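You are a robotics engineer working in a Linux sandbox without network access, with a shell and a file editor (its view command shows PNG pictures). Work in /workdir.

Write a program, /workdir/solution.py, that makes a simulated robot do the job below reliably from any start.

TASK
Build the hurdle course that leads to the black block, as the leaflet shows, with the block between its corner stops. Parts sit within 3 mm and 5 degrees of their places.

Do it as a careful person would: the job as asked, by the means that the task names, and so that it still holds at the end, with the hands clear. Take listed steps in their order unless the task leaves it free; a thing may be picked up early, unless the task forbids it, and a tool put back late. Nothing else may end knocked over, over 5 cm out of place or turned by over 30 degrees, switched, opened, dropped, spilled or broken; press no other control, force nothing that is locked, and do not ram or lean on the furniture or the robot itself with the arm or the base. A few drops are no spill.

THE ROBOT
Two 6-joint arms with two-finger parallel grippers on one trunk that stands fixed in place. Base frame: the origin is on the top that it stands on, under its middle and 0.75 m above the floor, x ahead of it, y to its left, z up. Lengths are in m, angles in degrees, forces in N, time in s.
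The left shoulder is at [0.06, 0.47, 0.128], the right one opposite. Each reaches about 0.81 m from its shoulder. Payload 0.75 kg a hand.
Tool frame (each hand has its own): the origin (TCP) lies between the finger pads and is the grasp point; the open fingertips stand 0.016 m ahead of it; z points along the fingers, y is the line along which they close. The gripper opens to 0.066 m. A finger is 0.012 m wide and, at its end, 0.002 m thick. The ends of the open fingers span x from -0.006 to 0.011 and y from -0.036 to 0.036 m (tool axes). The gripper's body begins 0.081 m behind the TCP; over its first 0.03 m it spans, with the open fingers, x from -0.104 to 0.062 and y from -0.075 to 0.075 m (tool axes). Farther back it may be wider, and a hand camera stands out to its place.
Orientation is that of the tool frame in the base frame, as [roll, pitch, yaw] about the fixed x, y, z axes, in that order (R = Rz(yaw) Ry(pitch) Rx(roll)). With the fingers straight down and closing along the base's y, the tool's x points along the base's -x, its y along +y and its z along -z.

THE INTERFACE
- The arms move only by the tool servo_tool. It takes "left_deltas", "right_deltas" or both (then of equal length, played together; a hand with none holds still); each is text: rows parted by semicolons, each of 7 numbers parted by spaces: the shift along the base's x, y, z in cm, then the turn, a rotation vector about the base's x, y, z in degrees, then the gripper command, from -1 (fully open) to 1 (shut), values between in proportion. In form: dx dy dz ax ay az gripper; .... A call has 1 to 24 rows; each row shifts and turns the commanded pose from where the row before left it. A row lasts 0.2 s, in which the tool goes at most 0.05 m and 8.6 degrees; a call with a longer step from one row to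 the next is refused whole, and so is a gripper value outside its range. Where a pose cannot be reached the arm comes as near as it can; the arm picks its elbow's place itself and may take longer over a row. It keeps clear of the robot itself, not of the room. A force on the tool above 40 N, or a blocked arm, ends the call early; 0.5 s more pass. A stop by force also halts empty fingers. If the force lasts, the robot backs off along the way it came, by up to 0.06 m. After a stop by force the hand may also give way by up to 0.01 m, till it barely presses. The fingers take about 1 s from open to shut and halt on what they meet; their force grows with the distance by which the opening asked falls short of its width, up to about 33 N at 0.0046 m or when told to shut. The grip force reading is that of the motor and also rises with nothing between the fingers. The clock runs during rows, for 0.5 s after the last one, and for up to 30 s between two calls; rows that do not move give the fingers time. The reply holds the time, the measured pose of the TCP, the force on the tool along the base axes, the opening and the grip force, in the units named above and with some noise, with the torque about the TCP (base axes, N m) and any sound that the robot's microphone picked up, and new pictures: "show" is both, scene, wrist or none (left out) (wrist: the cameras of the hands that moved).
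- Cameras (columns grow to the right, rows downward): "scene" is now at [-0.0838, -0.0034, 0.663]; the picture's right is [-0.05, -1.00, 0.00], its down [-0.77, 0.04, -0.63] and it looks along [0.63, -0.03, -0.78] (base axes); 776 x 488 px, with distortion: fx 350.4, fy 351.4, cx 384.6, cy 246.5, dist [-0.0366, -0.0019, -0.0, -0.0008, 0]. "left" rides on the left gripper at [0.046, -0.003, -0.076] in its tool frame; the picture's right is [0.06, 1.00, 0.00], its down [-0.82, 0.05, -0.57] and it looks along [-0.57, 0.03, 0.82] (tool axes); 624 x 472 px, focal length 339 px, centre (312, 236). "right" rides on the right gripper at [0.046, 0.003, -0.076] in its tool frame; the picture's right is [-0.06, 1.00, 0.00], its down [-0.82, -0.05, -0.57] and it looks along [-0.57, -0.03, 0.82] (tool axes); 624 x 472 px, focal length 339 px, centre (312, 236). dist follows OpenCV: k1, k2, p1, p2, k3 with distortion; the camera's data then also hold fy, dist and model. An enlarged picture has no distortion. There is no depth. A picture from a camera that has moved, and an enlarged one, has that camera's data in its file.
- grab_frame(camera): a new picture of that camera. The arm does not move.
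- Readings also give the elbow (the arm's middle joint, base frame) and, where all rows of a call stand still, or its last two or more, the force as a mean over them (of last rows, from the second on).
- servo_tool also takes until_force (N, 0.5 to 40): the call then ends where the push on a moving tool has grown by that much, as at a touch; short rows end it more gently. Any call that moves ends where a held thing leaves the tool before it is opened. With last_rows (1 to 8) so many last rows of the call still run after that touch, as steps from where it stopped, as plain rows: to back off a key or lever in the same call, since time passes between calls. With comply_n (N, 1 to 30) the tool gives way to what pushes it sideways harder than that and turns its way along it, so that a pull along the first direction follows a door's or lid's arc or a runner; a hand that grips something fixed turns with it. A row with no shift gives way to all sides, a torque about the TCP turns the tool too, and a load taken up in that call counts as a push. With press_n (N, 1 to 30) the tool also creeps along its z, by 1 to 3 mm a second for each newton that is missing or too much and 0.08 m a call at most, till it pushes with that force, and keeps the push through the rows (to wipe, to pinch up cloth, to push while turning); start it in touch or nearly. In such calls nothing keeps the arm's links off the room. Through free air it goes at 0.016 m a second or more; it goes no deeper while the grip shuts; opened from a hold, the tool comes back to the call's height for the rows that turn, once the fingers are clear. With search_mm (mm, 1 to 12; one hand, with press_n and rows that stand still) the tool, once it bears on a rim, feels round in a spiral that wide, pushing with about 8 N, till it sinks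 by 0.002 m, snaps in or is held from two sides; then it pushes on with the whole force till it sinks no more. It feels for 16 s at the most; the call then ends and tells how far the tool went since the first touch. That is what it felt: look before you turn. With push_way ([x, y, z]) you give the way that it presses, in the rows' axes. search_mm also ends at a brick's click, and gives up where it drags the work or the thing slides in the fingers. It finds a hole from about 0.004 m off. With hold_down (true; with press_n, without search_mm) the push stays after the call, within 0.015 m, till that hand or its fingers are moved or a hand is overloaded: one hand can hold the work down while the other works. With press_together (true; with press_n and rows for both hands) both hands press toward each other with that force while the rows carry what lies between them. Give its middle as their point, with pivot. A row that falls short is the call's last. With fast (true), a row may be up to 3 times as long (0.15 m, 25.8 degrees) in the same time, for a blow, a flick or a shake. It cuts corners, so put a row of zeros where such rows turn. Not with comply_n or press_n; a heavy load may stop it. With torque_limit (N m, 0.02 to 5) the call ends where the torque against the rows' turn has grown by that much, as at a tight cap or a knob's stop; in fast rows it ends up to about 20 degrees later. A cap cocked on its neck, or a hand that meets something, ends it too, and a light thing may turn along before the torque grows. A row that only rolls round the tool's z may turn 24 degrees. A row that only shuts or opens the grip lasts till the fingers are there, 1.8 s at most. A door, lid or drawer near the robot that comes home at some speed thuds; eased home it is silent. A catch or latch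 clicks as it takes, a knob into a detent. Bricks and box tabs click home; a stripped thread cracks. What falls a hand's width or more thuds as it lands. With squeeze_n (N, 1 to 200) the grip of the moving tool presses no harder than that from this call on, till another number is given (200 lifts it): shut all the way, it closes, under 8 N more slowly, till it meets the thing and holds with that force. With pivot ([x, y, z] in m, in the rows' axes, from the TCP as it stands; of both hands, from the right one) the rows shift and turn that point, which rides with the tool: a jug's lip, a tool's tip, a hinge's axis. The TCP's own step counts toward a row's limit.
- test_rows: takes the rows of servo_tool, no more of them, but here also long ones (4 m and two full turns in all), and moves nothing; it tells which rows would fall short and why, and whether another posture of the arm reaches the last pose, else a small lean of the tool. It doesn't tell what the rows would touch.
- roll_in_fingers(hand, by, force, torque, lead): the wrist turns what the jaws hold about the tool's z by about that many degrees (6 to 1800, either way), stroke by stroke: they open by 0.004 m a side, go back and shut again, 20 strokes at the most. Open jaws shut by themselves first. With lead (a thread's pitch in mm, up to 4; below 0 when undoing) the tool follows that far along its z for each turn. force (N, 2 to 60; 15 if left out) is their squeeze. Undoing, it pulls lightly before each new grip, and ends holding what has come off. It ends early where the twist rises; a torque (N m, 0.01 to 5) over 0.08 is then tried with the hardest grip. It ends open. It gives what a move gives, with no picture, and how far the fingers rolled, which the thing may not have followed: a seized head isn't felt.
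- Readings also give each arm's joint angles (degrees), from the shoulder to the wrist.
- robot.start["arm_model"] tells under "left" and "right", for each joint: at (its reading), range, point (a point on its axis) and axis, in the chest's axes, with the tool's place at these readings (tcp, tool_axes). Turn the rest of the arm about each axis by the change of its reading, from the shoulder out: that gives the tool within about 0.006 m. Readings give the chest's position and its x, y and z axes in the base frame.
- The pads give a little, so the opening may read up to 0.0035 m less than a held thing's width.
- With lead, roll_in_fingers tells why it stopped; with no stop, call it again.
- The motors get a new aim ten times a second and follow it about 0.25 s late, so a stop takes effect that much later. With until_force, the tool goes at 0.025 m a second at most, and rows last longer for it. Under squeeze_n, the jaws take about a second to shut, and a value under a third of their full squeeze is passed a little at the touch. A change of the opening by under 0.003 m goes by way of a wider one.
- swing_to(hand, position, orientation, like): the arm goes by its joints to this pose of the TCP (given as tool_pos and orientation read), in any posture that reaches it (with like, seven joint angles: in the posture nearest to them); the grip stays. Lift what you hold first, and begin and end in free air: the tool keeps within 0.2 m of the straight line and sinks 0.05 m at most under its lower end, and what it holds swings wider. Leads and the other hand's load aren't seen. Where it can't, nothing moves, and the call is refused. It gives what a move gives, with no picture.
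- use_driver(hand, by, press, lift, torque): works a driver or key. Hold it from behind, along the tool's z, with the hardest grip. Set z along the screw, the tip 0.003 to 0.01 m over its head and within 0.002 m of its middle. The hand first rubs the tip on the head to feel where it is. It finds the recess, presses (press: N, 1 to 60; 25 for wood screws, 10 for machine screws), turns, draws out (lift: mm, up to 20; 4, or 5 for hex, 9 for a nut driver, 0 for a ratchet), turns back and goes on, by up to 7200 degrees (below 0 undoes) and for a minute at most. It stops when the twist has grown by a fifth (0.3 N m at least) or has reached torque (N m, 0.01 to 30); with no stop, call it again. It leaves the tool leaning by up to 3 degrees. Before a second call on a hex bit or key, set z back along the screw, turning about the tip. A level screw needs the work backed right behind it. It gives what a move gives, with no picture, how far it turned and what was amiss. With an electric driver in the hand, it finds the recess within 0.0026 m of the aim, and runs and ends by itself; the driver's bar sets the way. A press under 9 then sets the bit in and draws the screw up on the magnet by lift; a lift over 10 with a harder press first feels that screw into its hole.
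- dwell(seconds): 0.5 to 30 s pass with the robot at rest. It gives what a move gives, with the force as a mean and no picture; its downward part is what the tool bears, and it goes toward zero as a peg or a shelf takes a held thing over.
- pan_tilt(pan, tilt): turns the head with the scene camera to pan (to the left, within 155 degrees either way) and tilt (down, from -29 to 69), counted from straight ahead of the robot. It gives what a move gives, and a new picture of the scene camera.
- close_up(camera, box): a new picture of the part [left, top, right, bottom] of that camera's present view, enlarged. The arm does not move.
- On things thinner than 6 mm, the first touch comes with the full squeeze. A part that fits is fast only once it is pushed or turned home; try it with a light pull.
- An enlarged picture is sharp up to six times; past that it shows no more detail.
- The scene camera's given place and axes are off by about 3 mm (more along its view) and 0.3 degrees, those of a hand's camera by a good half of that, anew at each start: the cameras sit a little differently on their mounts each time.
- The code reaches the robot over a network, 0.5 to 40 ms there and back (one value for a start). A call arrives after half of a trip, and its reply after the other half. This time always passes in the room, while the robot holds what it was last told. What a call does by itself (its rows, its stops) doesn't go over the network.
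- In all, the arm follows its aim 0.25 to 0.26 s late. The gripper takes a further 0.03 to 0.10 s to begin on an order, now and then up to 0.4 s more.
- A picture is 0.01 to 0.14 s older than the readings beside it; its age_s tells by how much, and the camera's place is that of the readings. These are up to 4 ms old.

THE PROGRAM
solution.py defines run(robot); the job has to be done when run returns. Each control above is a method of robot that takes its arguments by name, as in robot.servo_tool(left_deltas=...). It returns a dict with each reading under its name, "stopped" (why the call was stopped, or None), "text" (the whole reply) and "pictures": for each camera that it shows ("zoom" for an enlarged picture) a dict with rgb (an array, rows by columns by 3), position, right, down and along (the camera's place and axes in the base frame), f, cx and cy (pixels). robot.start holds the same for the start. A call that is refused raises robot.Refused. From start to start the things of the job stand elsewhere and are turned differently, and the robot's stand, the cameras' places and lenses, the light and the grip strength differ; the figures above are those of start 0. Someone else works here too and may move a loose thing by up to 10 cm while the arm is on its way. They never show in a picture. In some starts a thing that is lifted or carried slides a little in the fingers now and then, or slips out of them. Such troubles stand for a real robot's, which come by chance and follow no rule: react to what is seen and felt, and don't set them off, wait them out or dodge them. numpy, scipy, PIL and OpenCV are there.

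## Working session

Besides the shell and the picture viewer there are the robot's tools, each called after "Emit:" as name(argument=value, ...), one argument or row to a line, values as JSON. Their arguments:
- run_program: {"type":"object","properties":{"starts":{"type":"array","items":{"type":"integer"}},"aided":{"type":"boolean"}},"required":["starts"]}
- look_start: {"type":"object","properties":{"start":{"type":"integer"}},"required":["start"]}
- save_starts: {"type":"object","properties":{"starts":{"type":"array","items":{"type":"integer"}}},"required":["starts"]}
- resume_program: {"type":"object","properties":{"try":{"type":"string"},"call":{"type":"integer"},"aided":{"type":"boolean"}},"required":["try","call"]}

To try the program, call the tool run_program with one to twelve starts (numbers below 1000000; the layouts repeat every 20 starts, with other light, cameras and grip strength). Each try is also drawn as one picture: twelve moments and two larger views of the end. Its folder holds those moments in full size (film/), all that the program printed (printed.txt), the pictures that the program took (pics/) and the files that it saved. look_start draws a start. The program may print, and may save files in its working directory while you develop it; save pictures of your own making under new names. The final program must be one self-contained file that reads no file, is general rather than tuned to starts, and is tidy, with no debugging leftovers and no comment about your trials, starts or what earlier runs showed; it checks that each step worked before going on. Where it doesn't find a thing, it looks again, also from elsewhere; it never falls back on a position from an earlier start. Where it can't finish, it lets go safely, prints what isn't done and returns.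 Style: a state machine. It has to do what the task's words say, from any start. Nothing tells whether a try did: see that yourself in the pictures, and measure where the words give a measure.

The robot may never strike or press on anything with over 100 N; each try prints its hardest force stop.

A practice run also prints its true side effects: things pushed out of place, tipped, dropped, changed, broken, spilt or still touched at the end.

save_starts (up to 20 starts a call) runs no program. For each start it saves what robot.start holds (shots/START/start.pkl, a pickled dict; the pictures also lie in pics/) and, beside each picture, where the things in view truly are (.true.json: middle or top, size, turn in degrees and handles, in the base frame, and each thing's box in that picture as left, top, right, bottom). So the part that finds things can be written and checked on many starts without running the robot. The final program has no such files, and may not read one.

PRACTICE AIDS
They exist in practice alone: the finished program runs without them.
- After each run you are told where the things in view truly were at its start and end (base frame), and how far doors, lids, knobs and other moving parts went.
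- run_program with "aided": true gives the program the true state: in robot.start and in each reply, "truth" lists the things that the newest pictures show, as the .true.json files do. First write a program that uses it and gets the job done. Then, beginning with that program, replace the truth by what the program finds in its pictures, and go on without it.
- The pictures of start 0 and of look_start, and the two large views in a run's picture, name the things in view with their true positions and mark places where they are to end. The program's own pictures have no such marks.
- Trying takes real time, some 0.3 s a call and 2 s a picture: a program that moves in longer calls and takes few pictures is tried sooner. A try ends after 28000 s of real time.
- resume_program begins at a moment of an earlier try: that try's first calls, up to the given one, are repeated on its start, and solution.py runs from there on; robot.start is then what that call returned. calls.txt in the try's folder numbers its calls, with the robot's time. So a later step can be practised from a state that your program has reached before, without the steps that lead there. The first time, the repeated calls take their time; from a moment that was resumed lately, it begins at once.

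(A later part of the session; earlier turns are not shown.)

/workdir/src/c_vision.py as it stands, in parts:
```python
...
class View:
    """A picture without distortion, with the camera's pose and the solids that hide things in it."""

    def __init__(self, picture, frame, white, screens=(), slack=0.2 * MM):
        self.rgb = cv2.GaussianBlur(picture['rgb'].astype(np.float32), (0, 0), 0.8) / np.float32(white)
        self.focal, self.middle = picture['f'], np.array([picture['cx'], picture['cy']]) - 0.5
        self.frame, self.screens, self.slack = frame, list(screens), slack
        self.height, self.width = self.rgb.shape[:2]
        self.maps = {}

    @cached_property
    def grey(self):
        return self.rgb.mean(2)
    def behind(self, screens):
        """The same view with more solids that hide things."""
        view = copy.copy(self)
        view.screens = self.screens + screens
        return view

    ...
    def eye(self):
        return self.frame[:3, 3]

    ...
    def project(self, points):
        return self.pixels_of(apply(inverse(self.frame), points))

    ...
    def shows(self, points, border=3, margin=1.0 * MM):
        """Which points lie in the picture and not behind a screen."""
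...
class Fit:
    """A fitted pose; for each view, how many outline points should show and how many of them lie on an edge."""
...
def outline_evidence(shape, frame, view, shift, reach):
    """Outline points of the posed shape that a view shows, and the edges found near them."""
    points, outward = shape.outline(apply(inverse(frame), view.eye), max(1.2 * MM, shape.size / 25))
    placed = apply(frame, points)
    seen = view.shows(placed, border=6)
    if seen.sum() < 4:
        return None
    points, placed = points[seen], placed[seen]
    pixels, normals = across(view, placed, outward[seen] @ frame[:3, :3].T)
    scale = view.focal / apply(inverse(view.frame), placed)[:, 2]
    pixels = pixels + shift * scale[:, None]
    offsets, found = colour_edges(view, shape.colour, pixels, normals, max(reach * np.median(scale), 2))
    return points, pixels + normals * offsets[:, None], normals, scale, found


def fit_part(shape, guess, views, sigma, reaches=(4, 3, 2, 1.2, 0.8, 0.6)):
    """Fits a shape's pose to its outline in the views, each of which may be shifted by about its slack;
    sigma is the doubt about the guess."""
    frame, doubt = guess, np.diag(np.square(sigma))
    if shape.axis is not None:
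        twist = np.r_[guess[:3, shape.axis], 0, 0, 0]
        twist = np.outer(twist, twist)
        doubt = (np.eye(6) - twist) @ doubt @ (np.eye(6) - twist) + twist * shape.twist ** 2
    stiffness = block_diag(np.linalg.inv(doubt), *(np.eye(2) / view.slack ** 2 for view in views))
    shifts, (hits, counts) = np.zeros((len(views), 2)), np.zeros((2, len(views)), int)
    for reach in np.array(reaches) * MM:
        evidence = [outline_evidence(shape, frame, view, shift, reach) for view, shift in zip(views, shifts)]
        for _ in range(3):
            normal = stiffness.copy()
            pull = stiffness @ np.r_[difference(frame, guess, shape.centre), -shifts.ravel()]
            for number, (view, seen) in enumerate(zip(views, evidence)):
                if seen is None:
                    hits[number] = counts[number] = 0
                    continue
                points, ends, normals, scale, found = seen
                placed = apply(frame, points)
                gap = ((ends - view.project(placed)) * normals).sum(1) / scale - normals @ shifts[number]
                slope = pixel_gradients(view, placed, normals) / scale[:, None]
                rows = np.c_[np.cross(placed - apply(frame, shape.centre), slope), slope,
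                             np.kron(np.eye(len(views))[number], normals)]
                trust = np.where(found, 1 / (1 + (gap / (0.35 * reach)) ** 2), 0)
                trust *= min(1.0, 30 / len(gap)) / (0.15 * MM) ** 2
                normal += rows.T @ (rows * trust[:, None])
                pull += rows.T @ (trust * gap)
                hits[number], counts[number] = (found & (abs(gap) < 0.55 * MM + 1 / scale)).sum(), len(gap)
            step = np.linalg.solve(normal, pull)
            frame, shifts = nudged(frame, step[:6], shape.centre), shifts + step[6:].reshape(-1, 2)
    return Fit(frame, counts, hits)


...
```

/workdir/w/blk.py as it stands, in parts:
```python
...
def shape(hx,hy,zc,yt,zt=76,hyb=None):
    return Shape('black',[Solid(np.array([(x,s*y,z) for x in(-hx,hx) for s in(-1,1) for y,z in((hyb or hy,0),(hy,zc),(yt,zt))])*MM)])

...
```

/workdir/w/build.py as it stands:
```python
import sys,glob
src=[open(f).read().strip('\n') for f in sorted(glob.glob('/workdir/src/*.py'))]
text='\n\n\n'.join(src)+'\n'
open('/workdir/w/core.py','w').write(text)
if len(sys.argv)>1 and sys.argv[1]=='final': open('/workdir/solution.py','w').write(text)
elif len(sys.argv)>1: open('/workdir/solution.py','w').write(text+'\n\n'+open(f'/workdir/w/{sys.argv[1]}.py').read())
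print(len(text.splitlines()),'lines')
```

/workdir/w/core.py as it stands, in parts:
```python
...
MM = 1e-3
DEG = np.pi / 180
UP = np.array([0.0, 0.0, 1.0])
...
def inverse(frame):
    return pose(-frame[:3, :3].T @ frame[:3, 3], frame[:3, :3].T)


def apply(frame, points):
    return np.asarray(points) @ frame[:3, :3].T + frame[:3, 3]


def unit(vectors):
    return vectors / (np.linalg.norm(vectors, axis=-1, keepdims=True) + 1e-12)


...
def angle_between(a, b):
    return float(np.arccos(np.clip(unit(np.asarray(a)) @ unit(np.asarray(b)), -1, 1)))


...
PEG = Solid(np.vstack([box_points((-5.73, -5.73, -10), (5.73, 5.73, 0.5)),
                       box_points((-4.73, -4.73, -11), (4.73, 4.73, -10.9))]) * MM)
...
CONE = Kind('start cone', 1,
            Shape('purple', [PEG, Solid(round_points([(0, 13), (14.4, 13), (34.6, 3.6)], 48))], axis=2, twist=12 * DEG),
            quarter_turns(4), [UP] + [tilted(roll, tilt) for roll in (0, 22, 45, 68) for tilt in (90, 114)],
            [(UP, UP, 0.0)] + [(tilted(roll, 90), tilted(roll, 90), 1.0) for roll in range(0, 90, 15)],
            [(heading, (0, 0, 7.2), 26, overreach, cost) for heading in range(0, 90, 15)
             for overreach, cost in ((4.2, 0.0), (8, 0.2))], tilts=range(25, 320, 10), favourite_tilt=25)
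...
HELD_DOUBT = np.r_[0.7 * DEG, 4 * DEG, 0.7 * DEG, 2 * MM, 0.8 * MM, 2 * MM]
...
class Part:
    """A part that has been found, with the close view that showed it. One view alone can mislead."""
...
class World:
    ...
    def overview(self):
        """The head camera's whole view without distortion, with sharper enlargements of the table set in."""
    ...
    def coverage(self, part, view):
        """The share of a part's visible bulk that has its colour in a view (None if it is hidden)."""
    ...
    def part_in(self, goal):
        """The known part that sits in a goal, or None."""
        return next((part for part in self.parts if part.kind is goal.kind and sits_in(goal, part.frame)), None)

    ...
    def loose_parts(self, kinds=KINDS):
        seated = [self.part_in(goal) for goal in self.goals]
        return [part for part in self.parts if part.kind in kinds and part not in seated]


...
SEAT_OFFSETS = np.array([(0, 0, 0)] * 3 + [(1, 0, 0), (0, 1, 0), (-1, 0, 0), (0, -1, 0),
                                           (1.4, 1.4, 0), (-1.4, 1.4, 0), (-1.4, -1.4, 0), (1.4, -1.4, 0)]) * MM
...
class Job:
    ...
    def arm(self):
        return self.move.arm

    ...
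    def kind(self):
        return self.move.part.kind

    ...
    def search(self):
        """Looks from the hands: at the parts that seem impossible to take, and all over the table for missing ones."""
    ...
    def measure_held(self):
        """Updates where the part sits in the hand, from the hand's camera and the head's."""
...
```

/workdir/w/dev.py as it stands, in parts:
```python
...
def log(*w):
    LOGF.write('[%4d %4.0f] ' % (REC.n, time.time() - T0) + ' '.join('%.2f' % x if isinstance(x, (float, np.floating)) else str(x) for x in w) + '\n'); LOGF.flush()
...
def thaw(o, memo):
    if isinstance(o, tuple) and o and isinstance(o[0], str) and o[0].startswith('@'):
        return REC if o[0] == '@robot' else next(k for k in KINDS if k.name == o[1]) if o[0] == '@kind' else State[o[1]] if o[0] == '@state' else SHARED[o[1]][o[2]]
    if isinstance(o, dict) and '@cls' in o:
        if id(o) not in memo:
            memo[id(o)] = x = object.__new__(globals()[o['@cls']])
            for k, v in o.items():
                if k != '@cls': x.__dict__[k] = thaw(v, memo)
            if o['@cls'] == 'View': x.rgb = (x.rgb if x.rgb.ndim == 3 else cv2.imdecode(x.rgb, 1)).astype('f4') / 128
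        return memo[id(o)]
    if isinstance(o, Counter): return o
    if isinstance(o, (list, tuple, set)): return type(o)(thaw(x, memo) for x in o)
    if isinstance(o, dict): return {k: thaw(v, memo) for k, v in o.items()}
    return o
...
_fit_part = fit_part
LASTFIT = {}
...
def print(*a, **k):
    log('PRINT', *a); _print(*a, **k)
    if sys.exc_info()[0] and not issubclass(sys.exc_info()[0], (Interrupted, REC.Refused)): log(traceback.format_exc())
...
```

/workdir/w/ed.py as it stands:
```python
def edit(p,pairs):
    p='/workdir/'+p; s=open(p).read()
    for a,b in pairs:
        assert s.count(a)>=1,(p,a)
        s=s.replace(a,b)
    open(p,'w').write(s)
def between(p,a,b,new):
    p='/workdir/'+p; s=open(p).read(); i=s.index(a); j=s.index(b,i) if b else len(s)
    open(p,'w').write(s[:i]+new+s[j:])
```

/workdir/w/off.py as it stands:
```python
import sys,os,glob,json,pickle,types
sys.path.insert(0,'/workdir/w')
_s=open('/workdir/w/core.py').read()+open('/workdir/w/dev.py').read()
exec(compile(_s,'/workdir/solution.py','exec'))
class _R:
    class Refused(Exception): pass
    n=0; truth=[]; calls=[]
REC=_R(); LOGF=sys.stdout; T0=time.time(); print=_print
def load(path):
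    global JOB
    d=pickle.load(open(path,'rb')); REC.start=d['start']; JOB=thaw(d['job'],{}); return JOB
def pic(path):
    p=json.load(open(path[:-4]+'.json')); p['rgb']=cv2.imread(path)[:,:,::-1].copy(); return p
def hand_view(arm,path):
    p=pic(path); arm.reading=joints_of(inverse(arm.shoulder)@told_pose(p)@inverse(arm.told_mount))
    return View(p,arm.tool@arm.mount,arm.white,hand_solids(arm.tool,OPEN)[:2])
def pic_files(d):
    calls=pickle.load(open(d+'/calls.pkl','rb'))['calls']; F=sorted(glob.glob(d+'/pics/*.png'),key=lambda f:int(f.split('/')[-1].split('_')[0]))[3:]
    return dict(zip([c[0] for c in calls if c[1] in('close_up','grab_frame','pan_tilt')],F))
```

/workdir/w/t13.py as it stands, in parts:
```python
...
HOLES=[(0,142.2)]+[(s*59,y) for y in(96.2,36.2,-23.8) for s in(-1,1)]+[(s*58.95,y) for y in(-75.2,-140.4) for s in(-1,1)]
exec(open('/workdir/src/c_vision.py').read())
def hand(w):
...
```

```bash
cd /workdir && awk '{n=substr($0,2,4)+0} n>=500' runs/014_start69/log.txt | grep -v -E "sight|learn|verify" | cut -c1-190 | head -120
```

```text
[ 500  923]   remeasure start cone True [1.] [71] merits [2.93] rot[-1.8  1.1  0.3] mm[-0.7  2.2  0.1] truth e=[-0.   0.5  0.1] tilt 90/90 yaw -119.3/-120.0
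[ 500  923] RELEASE -> SURVEY 
[ 506  935] SURVEY -> EXAMINE 
[ 506  935] EXAMINE -> CHOOSE 
[ 506  935] == done 11 known 15
[ 506  975] CHOOSE -> INSPECT start cone left cost 7.9 w26 open 42 lean 45 at [113. 128.  24.]
[ 509  995]   remeasure start cone True [0.96] [65] merits [2.81] rot[-3.   0.3 -0.4] mm[-0.2 -0.6 -0.4] truth e=[-0.2 -0.2 -0.3] tilt 91/90 yaw -126.4/-120.0
[ 509  995] INSPECT -> GRASP start cone left cost 7.7 w26 open 42 lean 47 at [112. 126.  23.]
[ 514 1003] GRASP -> CARRY 
[ 516 1007]   held [0.49 0.  ] [31  0] rot[ 10.2  -0.2 -10.5] mm[ 0.2 -0.1  0. ] w 24.40 truth e=[-0.7 -0.8  0.4] tilt 91/91 yaw 79.1/-119.0
[ 518 1017] CARRY -> SEAT start cone lean 45
[ 520 1021]   held [0.67 0.  ] [64  0] rot[-9.6 27.2 12.2] mm[-0.6  0.1  2.1] w 24.40 truth e=[ 1.2  0.  -2.2] tilt 27/1 yaw 165.0/76.0
[ 521 1023] SEAT -> CARRY 
[ 523 1024]   held [0.65 0.  ] [62  0] rot[-0.7 -0.   0.5] mm[-0.  0.  0.] w 24.40 truth e=[ 1.  -0.5 -1.2] tilt 27/1 yaw 164.1/76.0
[ 525 1036] CARRY -> SEAT start cone lean 18
[ 527 1037]   held [0.75 0.51] [56 28] rot[ -7.8 -17.6  24.2] mm[-0.2  0.1  0.3] w 24.40 truth e=[-0.6  0.2 -2.5] tilt 19/27 yaw -25.5/-88.0
[ 528 1038] SEAT -> CARRY 
[ 530 1040]   held [0.71 0.61] [52 35] rot[  9.9  -5.9 -11.9] mm[-1.1  0.2  3.7] w 24.40 truth e=[-0.7  0.2 -6.6] tilt 25/27 yaw -9.3/-88.0
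[ 531 1097] CARRY -> SEAT spot [405. 310.  19.] lean 42
[ 533 1099]   held [0.83 1.  ] [53  8] rot[ 10.1  -2.9 -12.7] mm[ 1.5 -0.3 -5.4] w 24.40 truth e=[-1.1  1.4 -0.4] tilt 4/3 yaw -73.6/-168.0
[ 536 1102] SEAT -> RELEASE 
[ 540 1107]   remeasure start cone True [0.99] [66] merits [2.89] rot[-0.2 -0.   4.3] mm[-0.5  0.5  0.5] truth e=[-0.8  0.8  0.3] tilt 0/0 yaw -175.7/175.0
[ 540 1107] RELEASE -> SURVEY 
[ 546 1115] SURVEY -> EXAMINE 
[ 546 1115] EXAMINE -> CHOOSE 
[ 546 1115] == done 11 known 15
[ 546 1116] CHOOSE -> INSPECT start cone left cost 3.4 w26 open 42 lean 25 at [404. 313.  39.]
[ 549 1122]   remeasure start cone True [0.56] [43] merits [1.84 1.64 1.56] rot[ 0.1 -0.  -1.1] mm[ 0.4 -0.  -0. ] truth e=[-0.4  0.8  0.3] tilt 0/0 yaw -176.8/175.0
[ 549 1123] INSPECT -> GRASP start cone left cost 3.4 w26 open 42 lean 25 at [405. 313.  39.]
[ 554 1131] GRASP -> CARRY 
[ 556 1133]   held [0.52 0.97] [45 38] rot[3.2 0.8 6.9] mm[-0.   0.1  0.5] w 24.40 truth e=[ 0.2  0.5 -0.3] tilt 0/1 yaw 175.0/175.0
[ 558 1143] CARRY -> SEAT start cone lean 26
[ 560 1145]   held [0.71 0.  ] [60  0] rot[-0.2 -1.7 -0.3] mm[ 0.5 -0.1 -0.2] w 24.40 truth e=[-0.1  0.6 -0.5] tilt 2/1 yaw -89.8/-91.0
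[ 567 1156]   push False [ 0.6 1.3 23. ] [ 0.1 -0.4 18.1] [ 1.5 -0.1 13.7] [ 1.1 1.1 13.8] [-0.2 0.7 13.9] *[ 1.4 -0.6 8.4]
[ 571 1162]   held [0.76 0.  ] [65  0] rot[-0.2  0.3  0.8] mm[-0.  -0.1 -0.2] w 24.80 truth e=[-0.4  0.1 -0.5] tilt 0/2 yaw -90.6/-91.0
[ 579 1173]   push True [ 0.2 0.4 23.3] [-0. -0.9 17.8] [ 1.1 0.1 14.5] [ 0. -0. 13.4] *[0.7 0.2 1.7] *[0.7 0.1 1.6] *[0.8 0.1 1.6]
[ 579 1173] SEAT -> RELEASE 
[ 584 1181]   check start cone 1.00 [64] rot[-0.3  1.6  0. ] mm[ 0.3  0.1 -0. ]
[ 584 1181] RELEASE -> SURVEY 
[ 590 1190] SURVEY -> EXAMINE 
[ 590 1190] EXAMINE -> CHOOSE 
[ 590 1190] == done 12 known 15
[ 590 1191] CHOOSE -> INSPECT bar right cost 1.3 w12 open 28 lean 10 at [ 335. -295.   33.]
[ 592 1198]   remeasure bar True [0.95 0.97] [60 98] merits [2.19] rot[-0. -0. -0.] mm[-0.1  0.7  0. ] truth e=[-0.3  1.   0.8] tilt 0/6 yaw -179.9/-90.0
[ 592 1199] INSPECT -> GRASP bar right cost 1.3 w12 open 28 lean 10 at [ 335. -294.   33.]
[ 598 1209] GRASP -> CARRY 
[ 600 1211]   held [0.88 0.96] [45 43] rot[-0.   0.1 -0.2] mm[ 0.2  0.6 -0.9] w 10.70 truth e=[-0.3  0.3  1.3] tilt 0/8 yaw 179.7/-90.0
[ 601 1216] CARRY -> SEAT bar on the green posts lean 23
[ 603 1218]   held [0.87 0.97] [48 39] rot[-0.  -0.6 -0.1] mm[-0.9 -0.   1.5] w 10.70 truth e=[0.3 0.9 0.2] tilt 21/28 yaw 180.0/-90.0
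[ 611 1228]   push True [ 0.3 1.3 21.2] [ 0.6 -0.2 10.1] [ 0.7 0.1 10.2] [-1.1 -0.1 3.6] [-1.3 0.2 7.5] [-0.8 0.3 8.2] *[0.5 1.3 1.5]
[ 611 1228] SEAT -> RELEASE 
[ 616 1234]   check bar on the green posts 0.92 [58] rot[-0.   0.1 -0. ] mm[ 0.1 -0.1  0.1]
[ 616 1234] RELEASE -> SURVEY 
[ 622 1246] SURVEY -> EXAMINE 
[ 622 1246] EXAMINE -> CHOOSE 
[ 622 1246] == done 12 known 14
[ 622 1246] CHOOSE -> SEARCH 
[ 651 1331] SEARCH -> EXAMINE 
[ 651 1331] EXAMINE -> CHOOSE 
[ 651 1331] == done 12 known 14
[ 651 1331] CHOOSE -> SEARCH 
[ 664 1368] SEARCH -> EXAMINE 
[ 664 1368] EXAMINE -> CHOOSE 
[ 664 1368] == done 13 known 15
[ 664 1369] CHOOSE -> INSPECT bar right cost 0.8 w12 open 28 lean 0 at [ 298. -398.   27.]
[ 668 1383]   remeasure bar True [0.97 0.96] [65 92] merits [2.28] rot[-0.  -0.1  0.1] mm[ 0.3  0.5 -0.1] truth e=[0.8 0.2 0.7] tilt 0/9 yaw 151.3/-119.0
[ 668 1384] INSPECT -> GRASP bar right cost 0.8 w12 open 28 lean 0 at [ 298. -398.   27.]
[ 678 1398] GRASP -> CARRY 
[ 680 1400]   held [0.94 0.97] [58 56] rot[-0.  -0.  -0.2] mm[ 0.   0.6 -0.1] w 10.70 truth e=[-0.1  0.6  1. ] tilt 0/11 yaw 150.8/-119.0
[ 682 1410] CARRY -> SEAT bar on the yellow posts lean 11
[ 684 1412]   held [0.97 1.  ] [60 14] rot[-0. -0.  0.] mm[-0.1  0.   0.1] w 10.70 truth e=[ 0.5 -0.1  0.4] tilt 11/1 yaw 0.8/91.0
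[ 690 1421]   push True [-0.3 0.4 27.6] [ 0.2 0.3 17.4] [ 0.  0.1 12.3] [ 0.2 -0.2 9.7] *[ 0.4 0.3 -0.2]
[ 690 1421] SEAT -> RELEASE 
[ 695 1429]   check bar on the yellow posts 0.98 [65] rot[-0.   0.   0.2] mm[-0.5  0.1 -0.5]
[ 695 1429] RELEASE -> SURVEY 
[ 701 1442] SURVEY -> EXAMINE 
[ 701 1442] EXAMINE -> CHOOSE 
[ 701 1442] == done 14 known 15
[ 701 1442] CHOOSE -> INSPECT bar right cost 2.5 w12 open 19 lean 0 at [ 446. -175.   19.]
[ 704 1448]   remeasure bar True [0.97 0.95] [56 86] merits [2.3] rot[ 0. -0. -0.] mm[-0.1  0.2 -0.5] truth e=[ 0.1 -0.   0.3] tilt 0/9 yaw 9.8/-80.0
[ 704 1449] INSPECT -> GRASP bar right cost 2.5 w12 open 19 lean 0 at [ 446. -175.   18.]
[ 707 1452] PRINT The fingers did not get hold of the bar.
[ 711 1461] GRASP -> SURVEY 
[ 716 1467] SURVEY -> EXAMINE 
[ 721 1480]   remeasure bar True [0.97 0.95] [95 88] merits [2.66 2.66 2.66] rot[ 0.1 -0.5  0.3] mm[ 0.2 -0.6  0.3] truth e=[ 0.2 -0.3  0.5] tilt 0/9 yaw 7.6/-83.0
[ 721 1480] EXAMINE -> EXAMINE 
[ 721 1480] EXAMINE -> CHOOSE 
[ 721 1480] == done 14 known 15
[ 721 1480] CHOOSE -> INSPECT bar right cost 3.8 w12 open 19 lean 10 at [ 443. -180.   19.]
[ 723 1486]   remeasure bar True [0.91 0.94] [75 87] merits [2.49] rot[-0.   0.1 -0.1] mm[-0.1  0.2 -0.1] truth e=[ 0.1 -0.1  0.5] tilt 0/9 yaw 7.5/-83.0
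[ 723 1486] INSPECT -> GRASP bar right cost 3.5 w12 open 19 lean 0 at [ 441. -180.   19.]
[ 728 1495] GRASP -> CARRY 
[ 730 1497]   held [0.92 0.97] [71 67] rot[ 0.   0.3 -0. ] mm[ 1.   0.7 -0.2] w 10.70 truth e=[ 0.4 -0.2  0.3] tilt 0/10 yaw 8.2/-82.0
[ 732 1508] CARRY -> SEAT bar on the blue posts lean 0
[ 734 1510]   held [0.96 1.  ] [77 32] rot[-0.  -0.1 -0.1] mm[-0.1 -0.1  0.3] w 10.70 truth e=[-0.  -0.2  0.2] tilt 0/9 yaw -179.6/90.0
[ 739 1518]   push True [-0.9 -0.5 14.6] [ 0.3 -0.2 12.3] [-0.3 0.6 8.1] *[ 1.1 0.2 -0.7]
[ 739 1518] SEAT -> RELEASE 
[ 744 1527]   check bar on the blue posts 0.96 [85] rot[ 0.  -0.3  0.1] mm[ 1.2 -0.1 -0.8]
[ 744 1527] RELEASE -> SURVEY 
[ 750 1537] SURVEY -> EXAMINE 
[ 750 1537] EXAMINE -> CHOOSE 
[ 750 1537] == done 15 known 15
[ 750 1537] CHOOSE -> VERIFY bar right cost 3.5 w12 open 19 lean 0 at [ 441. -180.   19.]
[ 769 1560]   check corner stop 4 0.99 [68] rot[0.  0.3 0.3] mm[-0.3  0.4  0.2]
[ 769 1560] VERIFY -> FINISH 
[ 771 1566] FINISH -> DONE 
```

```bash
cd /workdir && cat > w/t14.py <<'E'
from off import *
import off,re
off.log=lambda *a:None
class Replay:
    def __init__(s,files): s.files=list(files)
    def grab_frame(s,camera): return {'pictures':{'scene':pic(s.files.pop(0))}}
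    def close_up(s,camera,box): return {'pictures':{'zoom':pic(s.files.pop(0))}}
def surveys(d):
    d='/workdir/runs/'+d; calls=pickle.load(open(d+'/calls.pkl','rb'))['calls']; PF=pic_files(d)
    for st in sorted(glob.glob(d+'/st/*CHOOSE.pkl')):
        n=int(st.split('/')[-1][:4]); g=[c[0] for c in calls if c[1]=='grab_frame' and c[2]['camera']=='scene' and c[0]<=n][-1]
        if n-g>5: continue
        J=load(st); J.world.robot=Replay(PF[k] for k in range(g,g+4)); yield n,J,J.world.overview()
if __name__=='__main__':
  for d in sys.argv[1:]:
    res={}
    for n,J,v in surveys(d):
        W=J.world
        for p in W.parts+[Part(g.kind,g.frame) for g in W.goals if n==622 and g.name=='bar on the green posts']:
            c=W.coverage(p,v)
            if c is not None: res.setdefault((p.kind.name, p not in W.loose_parts()),[]).append(c)
    print(d,' '.join('%s%s %.2f/%.2f'%(k[0][:6],'*' if k[1] else '',min(v),np.median(v)) for k,v in sorted(res.items())))
E
python w/build.py && cd w && python t14.py 014_start69 014_start66 014_start70 014_start78 013_start54
```

```text
2192 lines
014_start69 bar 0.93/0.94 bar* 0.93/0.96 block 1.00/1.00 block* 1.00/1.00 blue p 0.98/1.00 blue p* 0.92/1.00 corner 0.80/0.91 corner* 1.00/1.00 green  1.00/1.00 green * 0.61/1.00 start  1.00/1.00 start * 1.00/1.00 yellow 1.00/1.00 yellow* 0.91/0.98
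014_start66 bar 0.93/0.96 bar* 0.95/0.97 block 1.00/1.00 block* 1.00/1.00 blue p 1.00/1.00 blue p* 0.82/1.00 corner 1.00/1.00 corner* 1.00/1.00 green  1.00/1.00 green * 0.81/0.83 start  1.00/1.00 start * 1.00/1.00 yellow 1.00/1.00 yellow* 0.97/0.99
014_start70 bar 0.97/0.98 bar* 0.96/0.97 block 1.00/1.00 block* 1.00/1.00 blue p 1.00/1.00 blue p* 0.95/1.00 corner 1.00/1.00 corner* 1.00/1.00 green  1.00/1.00 green * 0.73/0.97 start  1.00/1.00 start * 1.00/1.00 yellow 1.00/1.00 yellow* 0.91/1.00
014_start78 bar 0.91/0.93 bar* 0.91/0.94 block 1.00/1.00 block* 1.00/1.00 blue p 1.00/1.00 blue p* 0.83/1.00 corner 1.00/1.00 corner* 1.00/1.00 green  1.00/1.00 green * 0.94/1.00 start  1.00/1.00 start * 1.00/1.00 yellow 1.00/1.00 yellow* 0.92/0.99
013_start54 bar 0.78/0.99 bar* 0.98/0.99 block 1.00/1.00 block* 1.00/1.00 blue p 1.00/1.00 blue p* 0.80/0.99 corner 0.96/0.98 corner* 1.00/1.00 green  1.00/1.00 green * 0.91/0.94 start  1.00/1.00 start * 1.00/1.00 yellow 1.00/1.00 yellow* 0.83/1.00
```

```bash
cd /workdir/w && cat > t15.py <<'E'
from t14 import *
for n,J,v in surveys('014_start69'):
    if n==622:
        W=J.world; print([g.name for g in W.goals if not W.part_in(g)])
        im=(np.sqrt(v.rgb[:,:,::-1].clip(0))*220).clip(0,255).astype('u1'); c=v.project(apply(W.plate,(0,.05,.05))).astype(int)
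        im=cv2.resize(im[c[1]-170:c[1]+170,c[0]-220:c[0]+220],None,fx=2.2,fy=2.2)
        for g in W.goals:
            if 'green post' in g.name and 'bar' not in g.name:
                p=W.part_in(g) or Part(g.kind,g.frame); print(g.name,W.coverage(p,v))
                sh=p.kind.shape; pts=apply(p.frame,np.vstack([s.centre+(s.points-s.centre)*k for k in (.3,.6) for s in sh.solids if s is not PEG]))
                seen=v.behind([e for o in W.parts if o is not p for e in o.solids]).shows(pts)
                for u,k in zip((v.project(pts)-c+(220,170))*2.2,seen): cv2.circle(im,tuple(u.astype(int)),1,(255,255,255) if k else (255,0,255),-1)
        cv2.imwrite('a.png',im)
E
python t15.py
```

```text
['far green post', 'bar on the yellow posts', 'bar on the blue posts']
far green post 0.59938675
near green post 0.8349167
```

View /workdir/w/a.png

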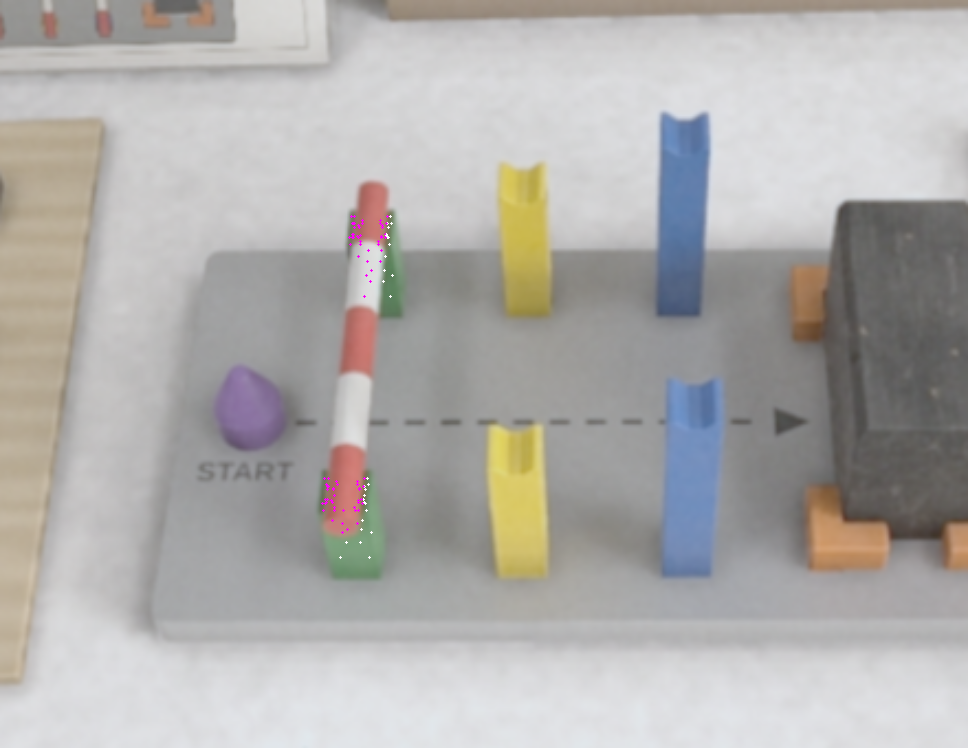

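```bash
cd /workdir && python - <<'E'
import cv2,numpy as np,glob
F=[f for f in sorted(glob.glob('runs/014_start69/dbg/*held.jpg')) if 510<int(f.split('/')[-1][:4])<572]
print([f[-13:] for f in F])
ims=[cv2.resize(cv2.imread(f),(900,310)) for f in F[:8]]
cv2.imwrite('w/a.png',np.vstack([np.hstack(ims[i:i+2]) for i in range(0,8,2)]))
E
```

```text
['0516_held.jpg', '0520_held.jpg', '0523_held.jpg', '0527_held.jpg', '0530_held.jpg', '0533_held.jpg', '0556_held.jpg', '0560_held.jpg', '0571_held.jpg']
```

View /workdir/w/a.png

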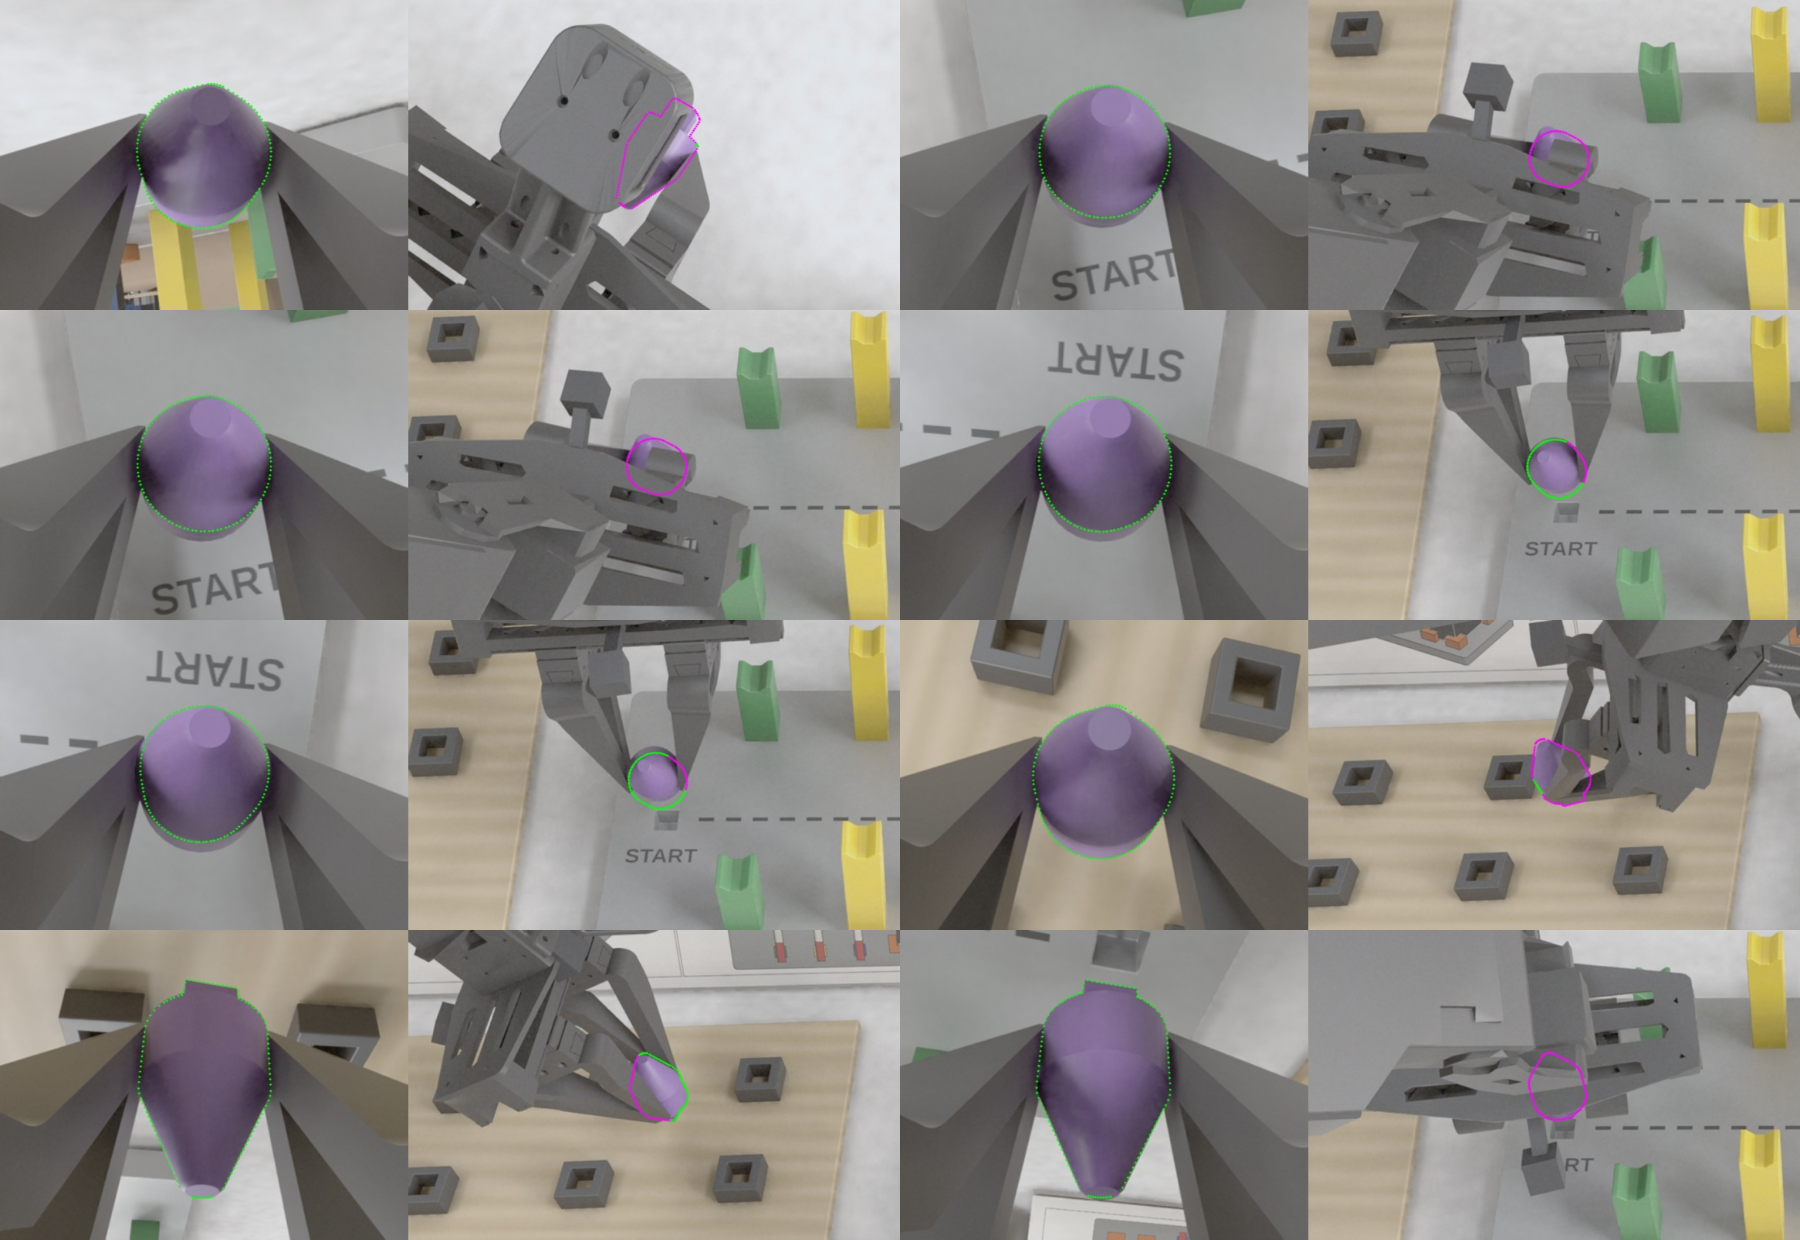

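```bash
cd /workdir/w && cat > t16.py <<'E'
from off import *
import re
rows=[]
for d in sys.argv[1:]:
  for d in sorted(glob.glob(f'/workdir/runs/{d}*')):
    M=pickle.load(open(d+'/calls.pkl','rb'))['moves']; k=0; H=[]
    for l in open(d+'/log.txt'):
        b=l[12:].strip()
        if b.startswith('CARRY -> SEAT'): name=b[14:].split(' lean')[0]; k=0
        if b.startswith('GRASP'): H=[]
        if b.startswith('held'): H.append([float(x) for x in re.search(r'mm\[([^\]]*)\]',b)[1].split()]); mt=re.search(r'\[([^\]]*)\]',b)[1]
        if b.startswith('push'):
            if 'True' in b:
                n=int(l[1:5]); T=[m for m in M if m[0]<=n][-1][8]; v=[np.array([float(x) for x in s.split()]) for s in re.findall(r'\[([^\]]*)\]',b)]
                e=(v[-1]+SEAT_OFFSETS[k]/MM); ex=unit(T[:3,0]*(1,1,0)); ey=np.cross(ex,UP)
                rows.append((name.split()[-2 if 'stop' in name else -1],'%s %-16s k%d lean %2.0f tx%5.2f ex %5.1f ey %5.1f ez %5.1f  heldsum %s m[%s]'%(d[-2:],name[:16],k,angle_between(T[:3,2],-UP)/DEG,T[2,0],e@ex,e@ey,e[2],np.sum(H,0).round(1),mt),e@ex,e@ey,e[2],k,np.sum(H,0)))
            k+=1
for kind in ('stop','block','post','cone','posts'):
    R=[r for r in rows if r[0]==kind]; A=np.array([r[2:6] for r in R]); print(kind,len(R),'mean',A.mean(0).round(2),'sd',A.std(0).round(2),'held',np.mean([r[6] for r in R],0).round(1),np.std([r[6] for r in R],0).round(1))
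    if kind=='stop':
        for r in R: print('  ',r[1])
E
python t16.py 013 014
```

```text
stop 24 mean [-0.35  0.01  0.1   1.08] sd [0.5  0.6  0.65 2.27] held [ 0.5  0.1 -0.1] [0.9 0.6 0.9]
   54 corner stop 1    k0 lean  1 tx 0.01 ex  -0.5 ey   0.3 ez  -0.3  heldsum [-0.4  0.2  0.1] m[0.74 0.  ]
   54 corner stop 4    k0 lean  2 tx 0.01 ex  -0.4 ey  -0.7 ez   0.4  heldsum [ 0.5  0.  -0.3] m[0.83 0.  ]
   54 corner stop 2    k0 lean  1 tx 0.00 ex   0.3 ey   0.1 ez   0.0  heldsum [-0.1  0.2 -0.3] m[0.79 0.  ]
   54 corner stop 3    k0 lean 10 tx-0.18 ex   0.2 ey   0.6 ez  -0.2  heldsum [1.4 0.6 0.2] m[0.6 0. ]
   60 corner stop 1    k5 lean  2 tx-0.00 ex  -0.1 ey   1.1 ez  -0.4  heldsum [0.4 1.  0.1] m[0.71 0.  ]
   60 corner stop 4    k0 lean  2 tx-0.01 ex  -0.1 ey   0.3 ez  -0.6  heldsum [0.5 0.5 0.3] m[0.98 1.  ]
   60 corner stop 3    k0 lean  2 tx-0.01 ex  -0.6 ey  -0.1 ez  -0.3  heldsum [0.4 0.5 0.3] m[0.87 1.  ]
   60 corner stop 2    k6 lean 44 tx-0.69 ex   0.3 ey   0.8 ez   0.0  heldsum [ 0.9  0.8 -1.1] m[0.81 0.76]
   66 corner stop 1    k0 lean  1 tx 0.00 ex  -0.7 ey  -0.1 ez  -0.4  heldsum [-0.2 -0.6  0.2] m[0.72 1.  ]
   66 corner stop 4    k0 lean  0 tx 0.00 ex  -0.8 ey  -0.2 ez  -0.2  heldsum [-0.7 -0.6  0.4] m[0.77 0.  ]
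   66 corner stop 2    k0 lean 30 tx-0.50 ex  -0.9 ey  -0.3 ez  -0.5  heldsum [ 0.3 -0.7  0.4] m[0.79 0.97]
   66 corner stop 3    k0 lean  3 tx-0.03 ex  -0.5 ey   0.2 ez   0.9  heldsum [ 3.6 -0.7 -3.7] m[0.92 0.  ]
   69 corner stop 4    k0 lean  2 tx 0.03 ex   0.4 ey   0.5 ez   0.1  heldsum [ 0.5  0.4 -0.3] m[0.81 0.  ]
   69 corner stop 1    k1 lean  1 tx-0.02 ex   0.0 ey  -0.3 ez   0.7  heldsum [ 0.6  0.6 -0.7] m[0.68 1.  ]
   69 corner stop 3    k0 lean  2 tx-0.03 ex   0.0 ey   0.7 ez   0.1  heldsum [0.8 0.4 0.3] m[0.84 0.96]
   69 corner stop 2    k0 lean  9 tx-0.16 ex   0.3 ey  -0.2 ez   0.3  heldsum [1.2 0.7 0.1] m[0.88 0.97]
   70 corner stop 1    k0 lean  2 tx 0.02 ex  -0.1 ey  -1.5 ez   0.3  heldsum [-0.4 -0.8  0.2] m[0.7 0. ]
   70 corner stop 4    k2 lean  1 tx-0.02 ex  -0.2 ey  -1.3 ez  -0.5  heldsum [ 0.2 -0.8  0.4] m[0.79 0.  ]
   70 corner stop 3    k0 lean 14 tx 0.24 ex  -0.8 ey  -0.4 ez   1.7  heldsum [ 1.6 -0.9 -0.4] m[0.94 0.88]
   70 corner stop 2    k1 lean 41 tx-0.65 ex  -0.4 ey  -0.4 ez   2.0  heldsum [ 0.8 -0.5 -1. ] m[0.82 1.  ]
   78 corner stop 1    k0 lean  0 tx 0.00 ex  -1.0 ey   0.3 ez  -0.2  heldsum [-0.2  0.5  0.4] m[0.92 0.  ]
   78 corner stop 4    k0 lean  1 tx 0.00 ex  -0.2 ey   0.2 ez   0.1  heldsum [-0.2  0.4  0.4] m[0.83 0.  ]
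   78 corner stop 2    k2 lean  0 tx-0.00 ex  -1.0 ey   0.4 ez  -0.4  heldsum [-0.4  0.4  0.6] m[0.82 0.  ]
   78 corner stop 3    k9 lean  1 tx 0.00 ex  -1.6 ey   0.2 ez  -0.2  heldsum [0.2 0.7 1.5] m[0.83 0.  ]
block 6 mean [ 0.15  0.17 -0.38  0.  ] sd [0.65 0.48 0.13 0.  ] held [ 0.5  0.2 -1. ] [1.4 0.6 2.4]
post 37 mean [-0.21  0.06 -0.18  0.16] sd [0.49 0.57 0.86 0.44] held [ 0.2 -0.2  0.8] [0.7 0.4 1.3]
cone 6 mean [-0.29  0.01  0.53  0.17] sd [0.28 0.44 0.74 0.37] held [ 0.3 -0.2 -0.1] [0.3 0.5 0.3]
posts 19 mean [-0.14  0.04  0.    0.  ] sd [0.83 0.88 0.63 0.  ] held [0.1 0.1 0.3] [0.5 0.6 0.8]
```

```bash
cd /workdir && python - <<'E'
import sys; sys.path.insert(0,'w')
from ed import *
edit('src/c_vision.py',[
('''    """A picture without distortion, with the camera's pose and the solids that hide things in it."""

    def __init__(self, picture, frame, white, screens=(), slack=0.2 * MM):''',
'''    """A picture without distortion, with the camera's pose and the solids that hide things in it.
    What it shows may be shifted by about slack, and outlines may be too wide or narrow by about swell."""

    def __init__(self, picture, frame, white, screens=(), slack=0.2 * MM):'''),
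('''        self.frame, self.screens, self.slack = frame, list(screens), slack
''','''        self.frame, self.screens, self.slack, self.swell = frame, list(screens), slack, 0.01 * MM
'''),
('''    """Fits a shape's pose to its outline in the views, each of which may be shifted by about its slack;
    sigma is the doubt about the guess."""''','''    """Fits a shape's pose to its outline in the views; sigma is the doubt about the guess."""'''),
('''*(np.eye(2) / view.slack ** 2 for view in views))
    shifts, (hits, counts) = np.zeros((len(views), 2)),''','''*(np.diag(np.r_[view.slack, view.slack, view.swell] ** -2) for view in views))
    shifts, (hits, counts) = np.zeros((len(views), 3)),'''),
('outline_evidence(shape, frame, view, shift, reach) for','outline_evidence(shape, frame, view, shift[:2], reach) for'),
('''                placed = apply(frame, points)
                gap = ((ends - view.project(placed)) * normals).sum(1) / scale - normals @ shifts[number]
''','''                placed, spread = apply(frame, points), np.c_[normals, np.ones(len(points))]
                gap = ((ends - view.project(placed)) * normals).sum(1) / scale - spread @ shifts[number]
'''),
('np.kron(np.eye(len(views))[number], normals)]','np.kron(np.eye(len(views))[number], spread)]'),
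('step[6:].reshape(-1, 2)','step[6:].reshape(-1, 3)'),
])
edit('w/dev.py',[("            if o['@cls'] == 'View': x.rgb","            if o['@cls'] == 'View': x.__dict__.setdefault('swell', 1e-5); x.rgb")])
E
python w/build.py; cat > w/t17.py <<'E'
from off import *
import off,re
from t14 import Replay
off.log=lambda *a:None
def helds(d):
    """yields per grasp: J, list of (n, views, tool, truth centre)"""
    d='/workdir/runs/'+d; calls=pickle.load(open(d+'/calls.pkl','rb'))['calls']; PF=pic_files(d); G=[]
    for l in open(d+'/log.txt'):
        b=l[12:].strip()
        if b.startswith('GRASP -> CARRY'): G.append((int(l[1:5]),[]))
        if b.startswith('held'): G[-1][1].append(int(l[1:5]))
    for n0,ns in G:
        J=load(d+'/st/%04d_CARRY.pkl'%n0); arm=J.arm; out=[]
        for n in ns:
            arm.opening=[c[3][arm.side+'_gripper_width'] for c in calls[:n] if c[3].get(arm.side+'_gripper_width') is not None][-1]
            arm.robot=Replay([PF[n-1]]); arm.robot.start=REC.start; J.world.robot=Replay([PF[n]])
            got=[]; keep=off.fit_held; off.fit_held=lambda k,h,v:(got.append(v),Fit(h,np.ones(2),np.zeros(2)))[1]
            dr=off.draw_fit; off.draw_fit=lambda *a:None; off.LASTFIT.update(held=Fit(J.held,np.ones(2),np.zeros(2)),views=[])
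            J.measure_held(); off.fit_held=keep; off.draw_fit=dr
            T=[t for c in calls[n-2:n] for t in (c[3].get('truth') or []) if 'centre' in t and t['name'].split()[-1]==J.kind.name.split()[-1]]
            o=np.r_[J.world.plate[:2,3]-(np.round((J.world.plate[:2,3]-[.03,0])/.05)*.05+[.03,0]),0]; c=apply(arm.tool@J.held,J.kind.shape.centre)
            t=min((np.array(t['centre'])+o for t in T),key=lambda t:np.linalg.norm(t-c),default=None)
            out.append((n,got[0],arm.tool,None if t is None or np.linalg.norm(t-c)>.02 else apply(inverse(arm.tool),t)))
        yield J,out
if __name__=='__main__':
    R={}
    V={'old':(0,1e-5,1),'anchor':(1,1e-5,1),'sw.15':(1,.15e-3,1),'sw.15t':(1,.15e-3,.5),'sw.3t':(1,.3e-3,.5),'none':None}
    for d in sys.argv[1:]:
        for J,seq in helds(d):
            if J.kind is CONE: continue
            for name,v in V.items():
                h=J.held
                for i,(n,views,tool,t) in enumerate(seq[:4]):
                    if v:
                        for w in views: w.swell=v[1]
                        f=off._fit_part(J.kind.shape,J.held if v[0] else h,views,HELD_DOUBT*(1,1,1,v[2],1,v[2])); h=f.frame
                    if t is not None and i: R.setdefault((J.kind.name.split()[-1],name),[]).append(np.r_[(apply(h,J.kind.shape.centre)-t)/MM,f.match,int(d[-2:]),n])
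    pickle.dump(R,open('r17.pkl','wb'))
    for k,v in sorted(R.items()):
        v=np.array(v); print(k,len(v),'mean',v.mean(0)[:4].round(2),'sd',v.std(0)[:3].round(2),'max',abs(v).max(0)[:3].round(1))
E
cd w; time python t17.py 013_start54 013_start60 014_start66 014_start69 014_start70 014_start78
```

```text
2192 lines
('bar', 'anchor') 20 mean [ 0.15  0.24 -0.16  0.94] sd [0.39 0.38 0.29] max [0.8 0.9 0.8]
('bar', 'none') 20 mean [ 0.    0.11 -0.2   0.94] sd [0.6  0.74 0.9 ] max [1.5 1.7 2.8]
('bar', 'old') 20 mean [ 0.17  0.26 -0.19  0.94] sd [0.39 0.39 0.32] max [0.9 1.  0.8]
('bar', 'sw.15') 20 mean [-0.02  0.23  0.18  0.94] sd [0.42 0.4  0.38] max [0.7 1.  1.1]
('bar', 'sw.15t') 20 mean [-0.    0.23  0.15  0.94] sd [0.43 0.39 0.39] max [0.8 1.  1.1]
('bar', 'sw.3t') 20 mean [-0.01  0.23  0.16  0.94] sd [0.43 0.39 0.4 ] max [0.8 1.  1.1]
('block', 'anchor') 7 mean [0.3  0.25 0.96 0.6 ] sd [2.47 0.66 1.99] max [5.3 1.  5.6]
('block', 'none') 7 mean [0.67 0.3  1.46 0.62] sd [1.92 0.87 2.79] max [3.3 1.4 8. ]
('block', 'old') 7 mean [1.02 0.27 0.37 0.63] sd [1.11 0.63 0.73] max [2.5 1.  1.5]
('block', 'sw.15') 7 mean [0.25 0.27 1.01 0.61] sd [2.43 0.66 1.96] max [5.2 1.  5.6]
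('block', 'sw.15t') 7 mean [0.23 0.23 1.03 0.62] sd [2.42 0.66 1.94] max [5.2 1.  5.6]
('block', 'sw.3t') 7 mean [0.17 0.26 1.12 0.62] sd [2.32 0.67 1.98] max [5.  1.  5.7]
('post', 'anchor') 44 mean [0.32 0.   0.61 0.9 ] sd [0.49 0.48 0.98] max [1.2 1.3 2.3]
('post', 'none') 44 mean [ 0.1   0.16 -0.14  0.89] sd [0.77 0.5  1.29] max [2.8 1.3 4.4]
('post', 'old') 44 mean [ 0.33 -0.01  0.61  0.9 ] sd [0.48 0.49 0.99] max [1.2 1.3 2.3]
('post', 'sw.15') 44 mean [0.15 0.03 0.89 0.89] sd [0.53 0.45 1.11] max [1.1 0.9 2.9]
('post', 'sw.15t') 44 mean [0.26 0.02 0.69 0.89] sd [0.57 0.45 1.03] max [1.2 0.9 2.6]
('post', 'sw.3t') 44 mean [0.28 0.02 0.67 0.88] sd [0.62 0.45 1.03] max [1.3 0.9 2.7]
('stop', 'anchor') 38 mean [-0.27  0.14  0.33  0.83] sd [0.55 0.44 0.39] max [1.3 0.9 1.1]
('stop', 'none') 38 mean [-0.65 -0.01  0.29  0.83] sd [0.9  0.77 0.85] max [4.4 1.6 3.7]
('stop', 'old') 38 mean [-0.27  0.12  0.32  0.83] sd [0.56 0.44 0.44] max [1.3 0.9 1.1]
('stop', 'sw.15') 38 mean [-0.38  0.16  0.53  0.82] sd [0.55 0.44 0.45] max [1.5 0.9 1.2]
('stop', 'sw.15t') 38 mean [-0.37  0.16  0.5   0.83] sd [0.59 0.44 0.38] max [1.5 0.9 1.2]
('stop', 'sw.3t') 38 mean [-0.38  0.16  0.52  0.82] sd [0.59 0.44 0.39] max [1.4 1.  1.3]
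real	1m17.699s
user	1m8.018s
sys	0m2.113s
```

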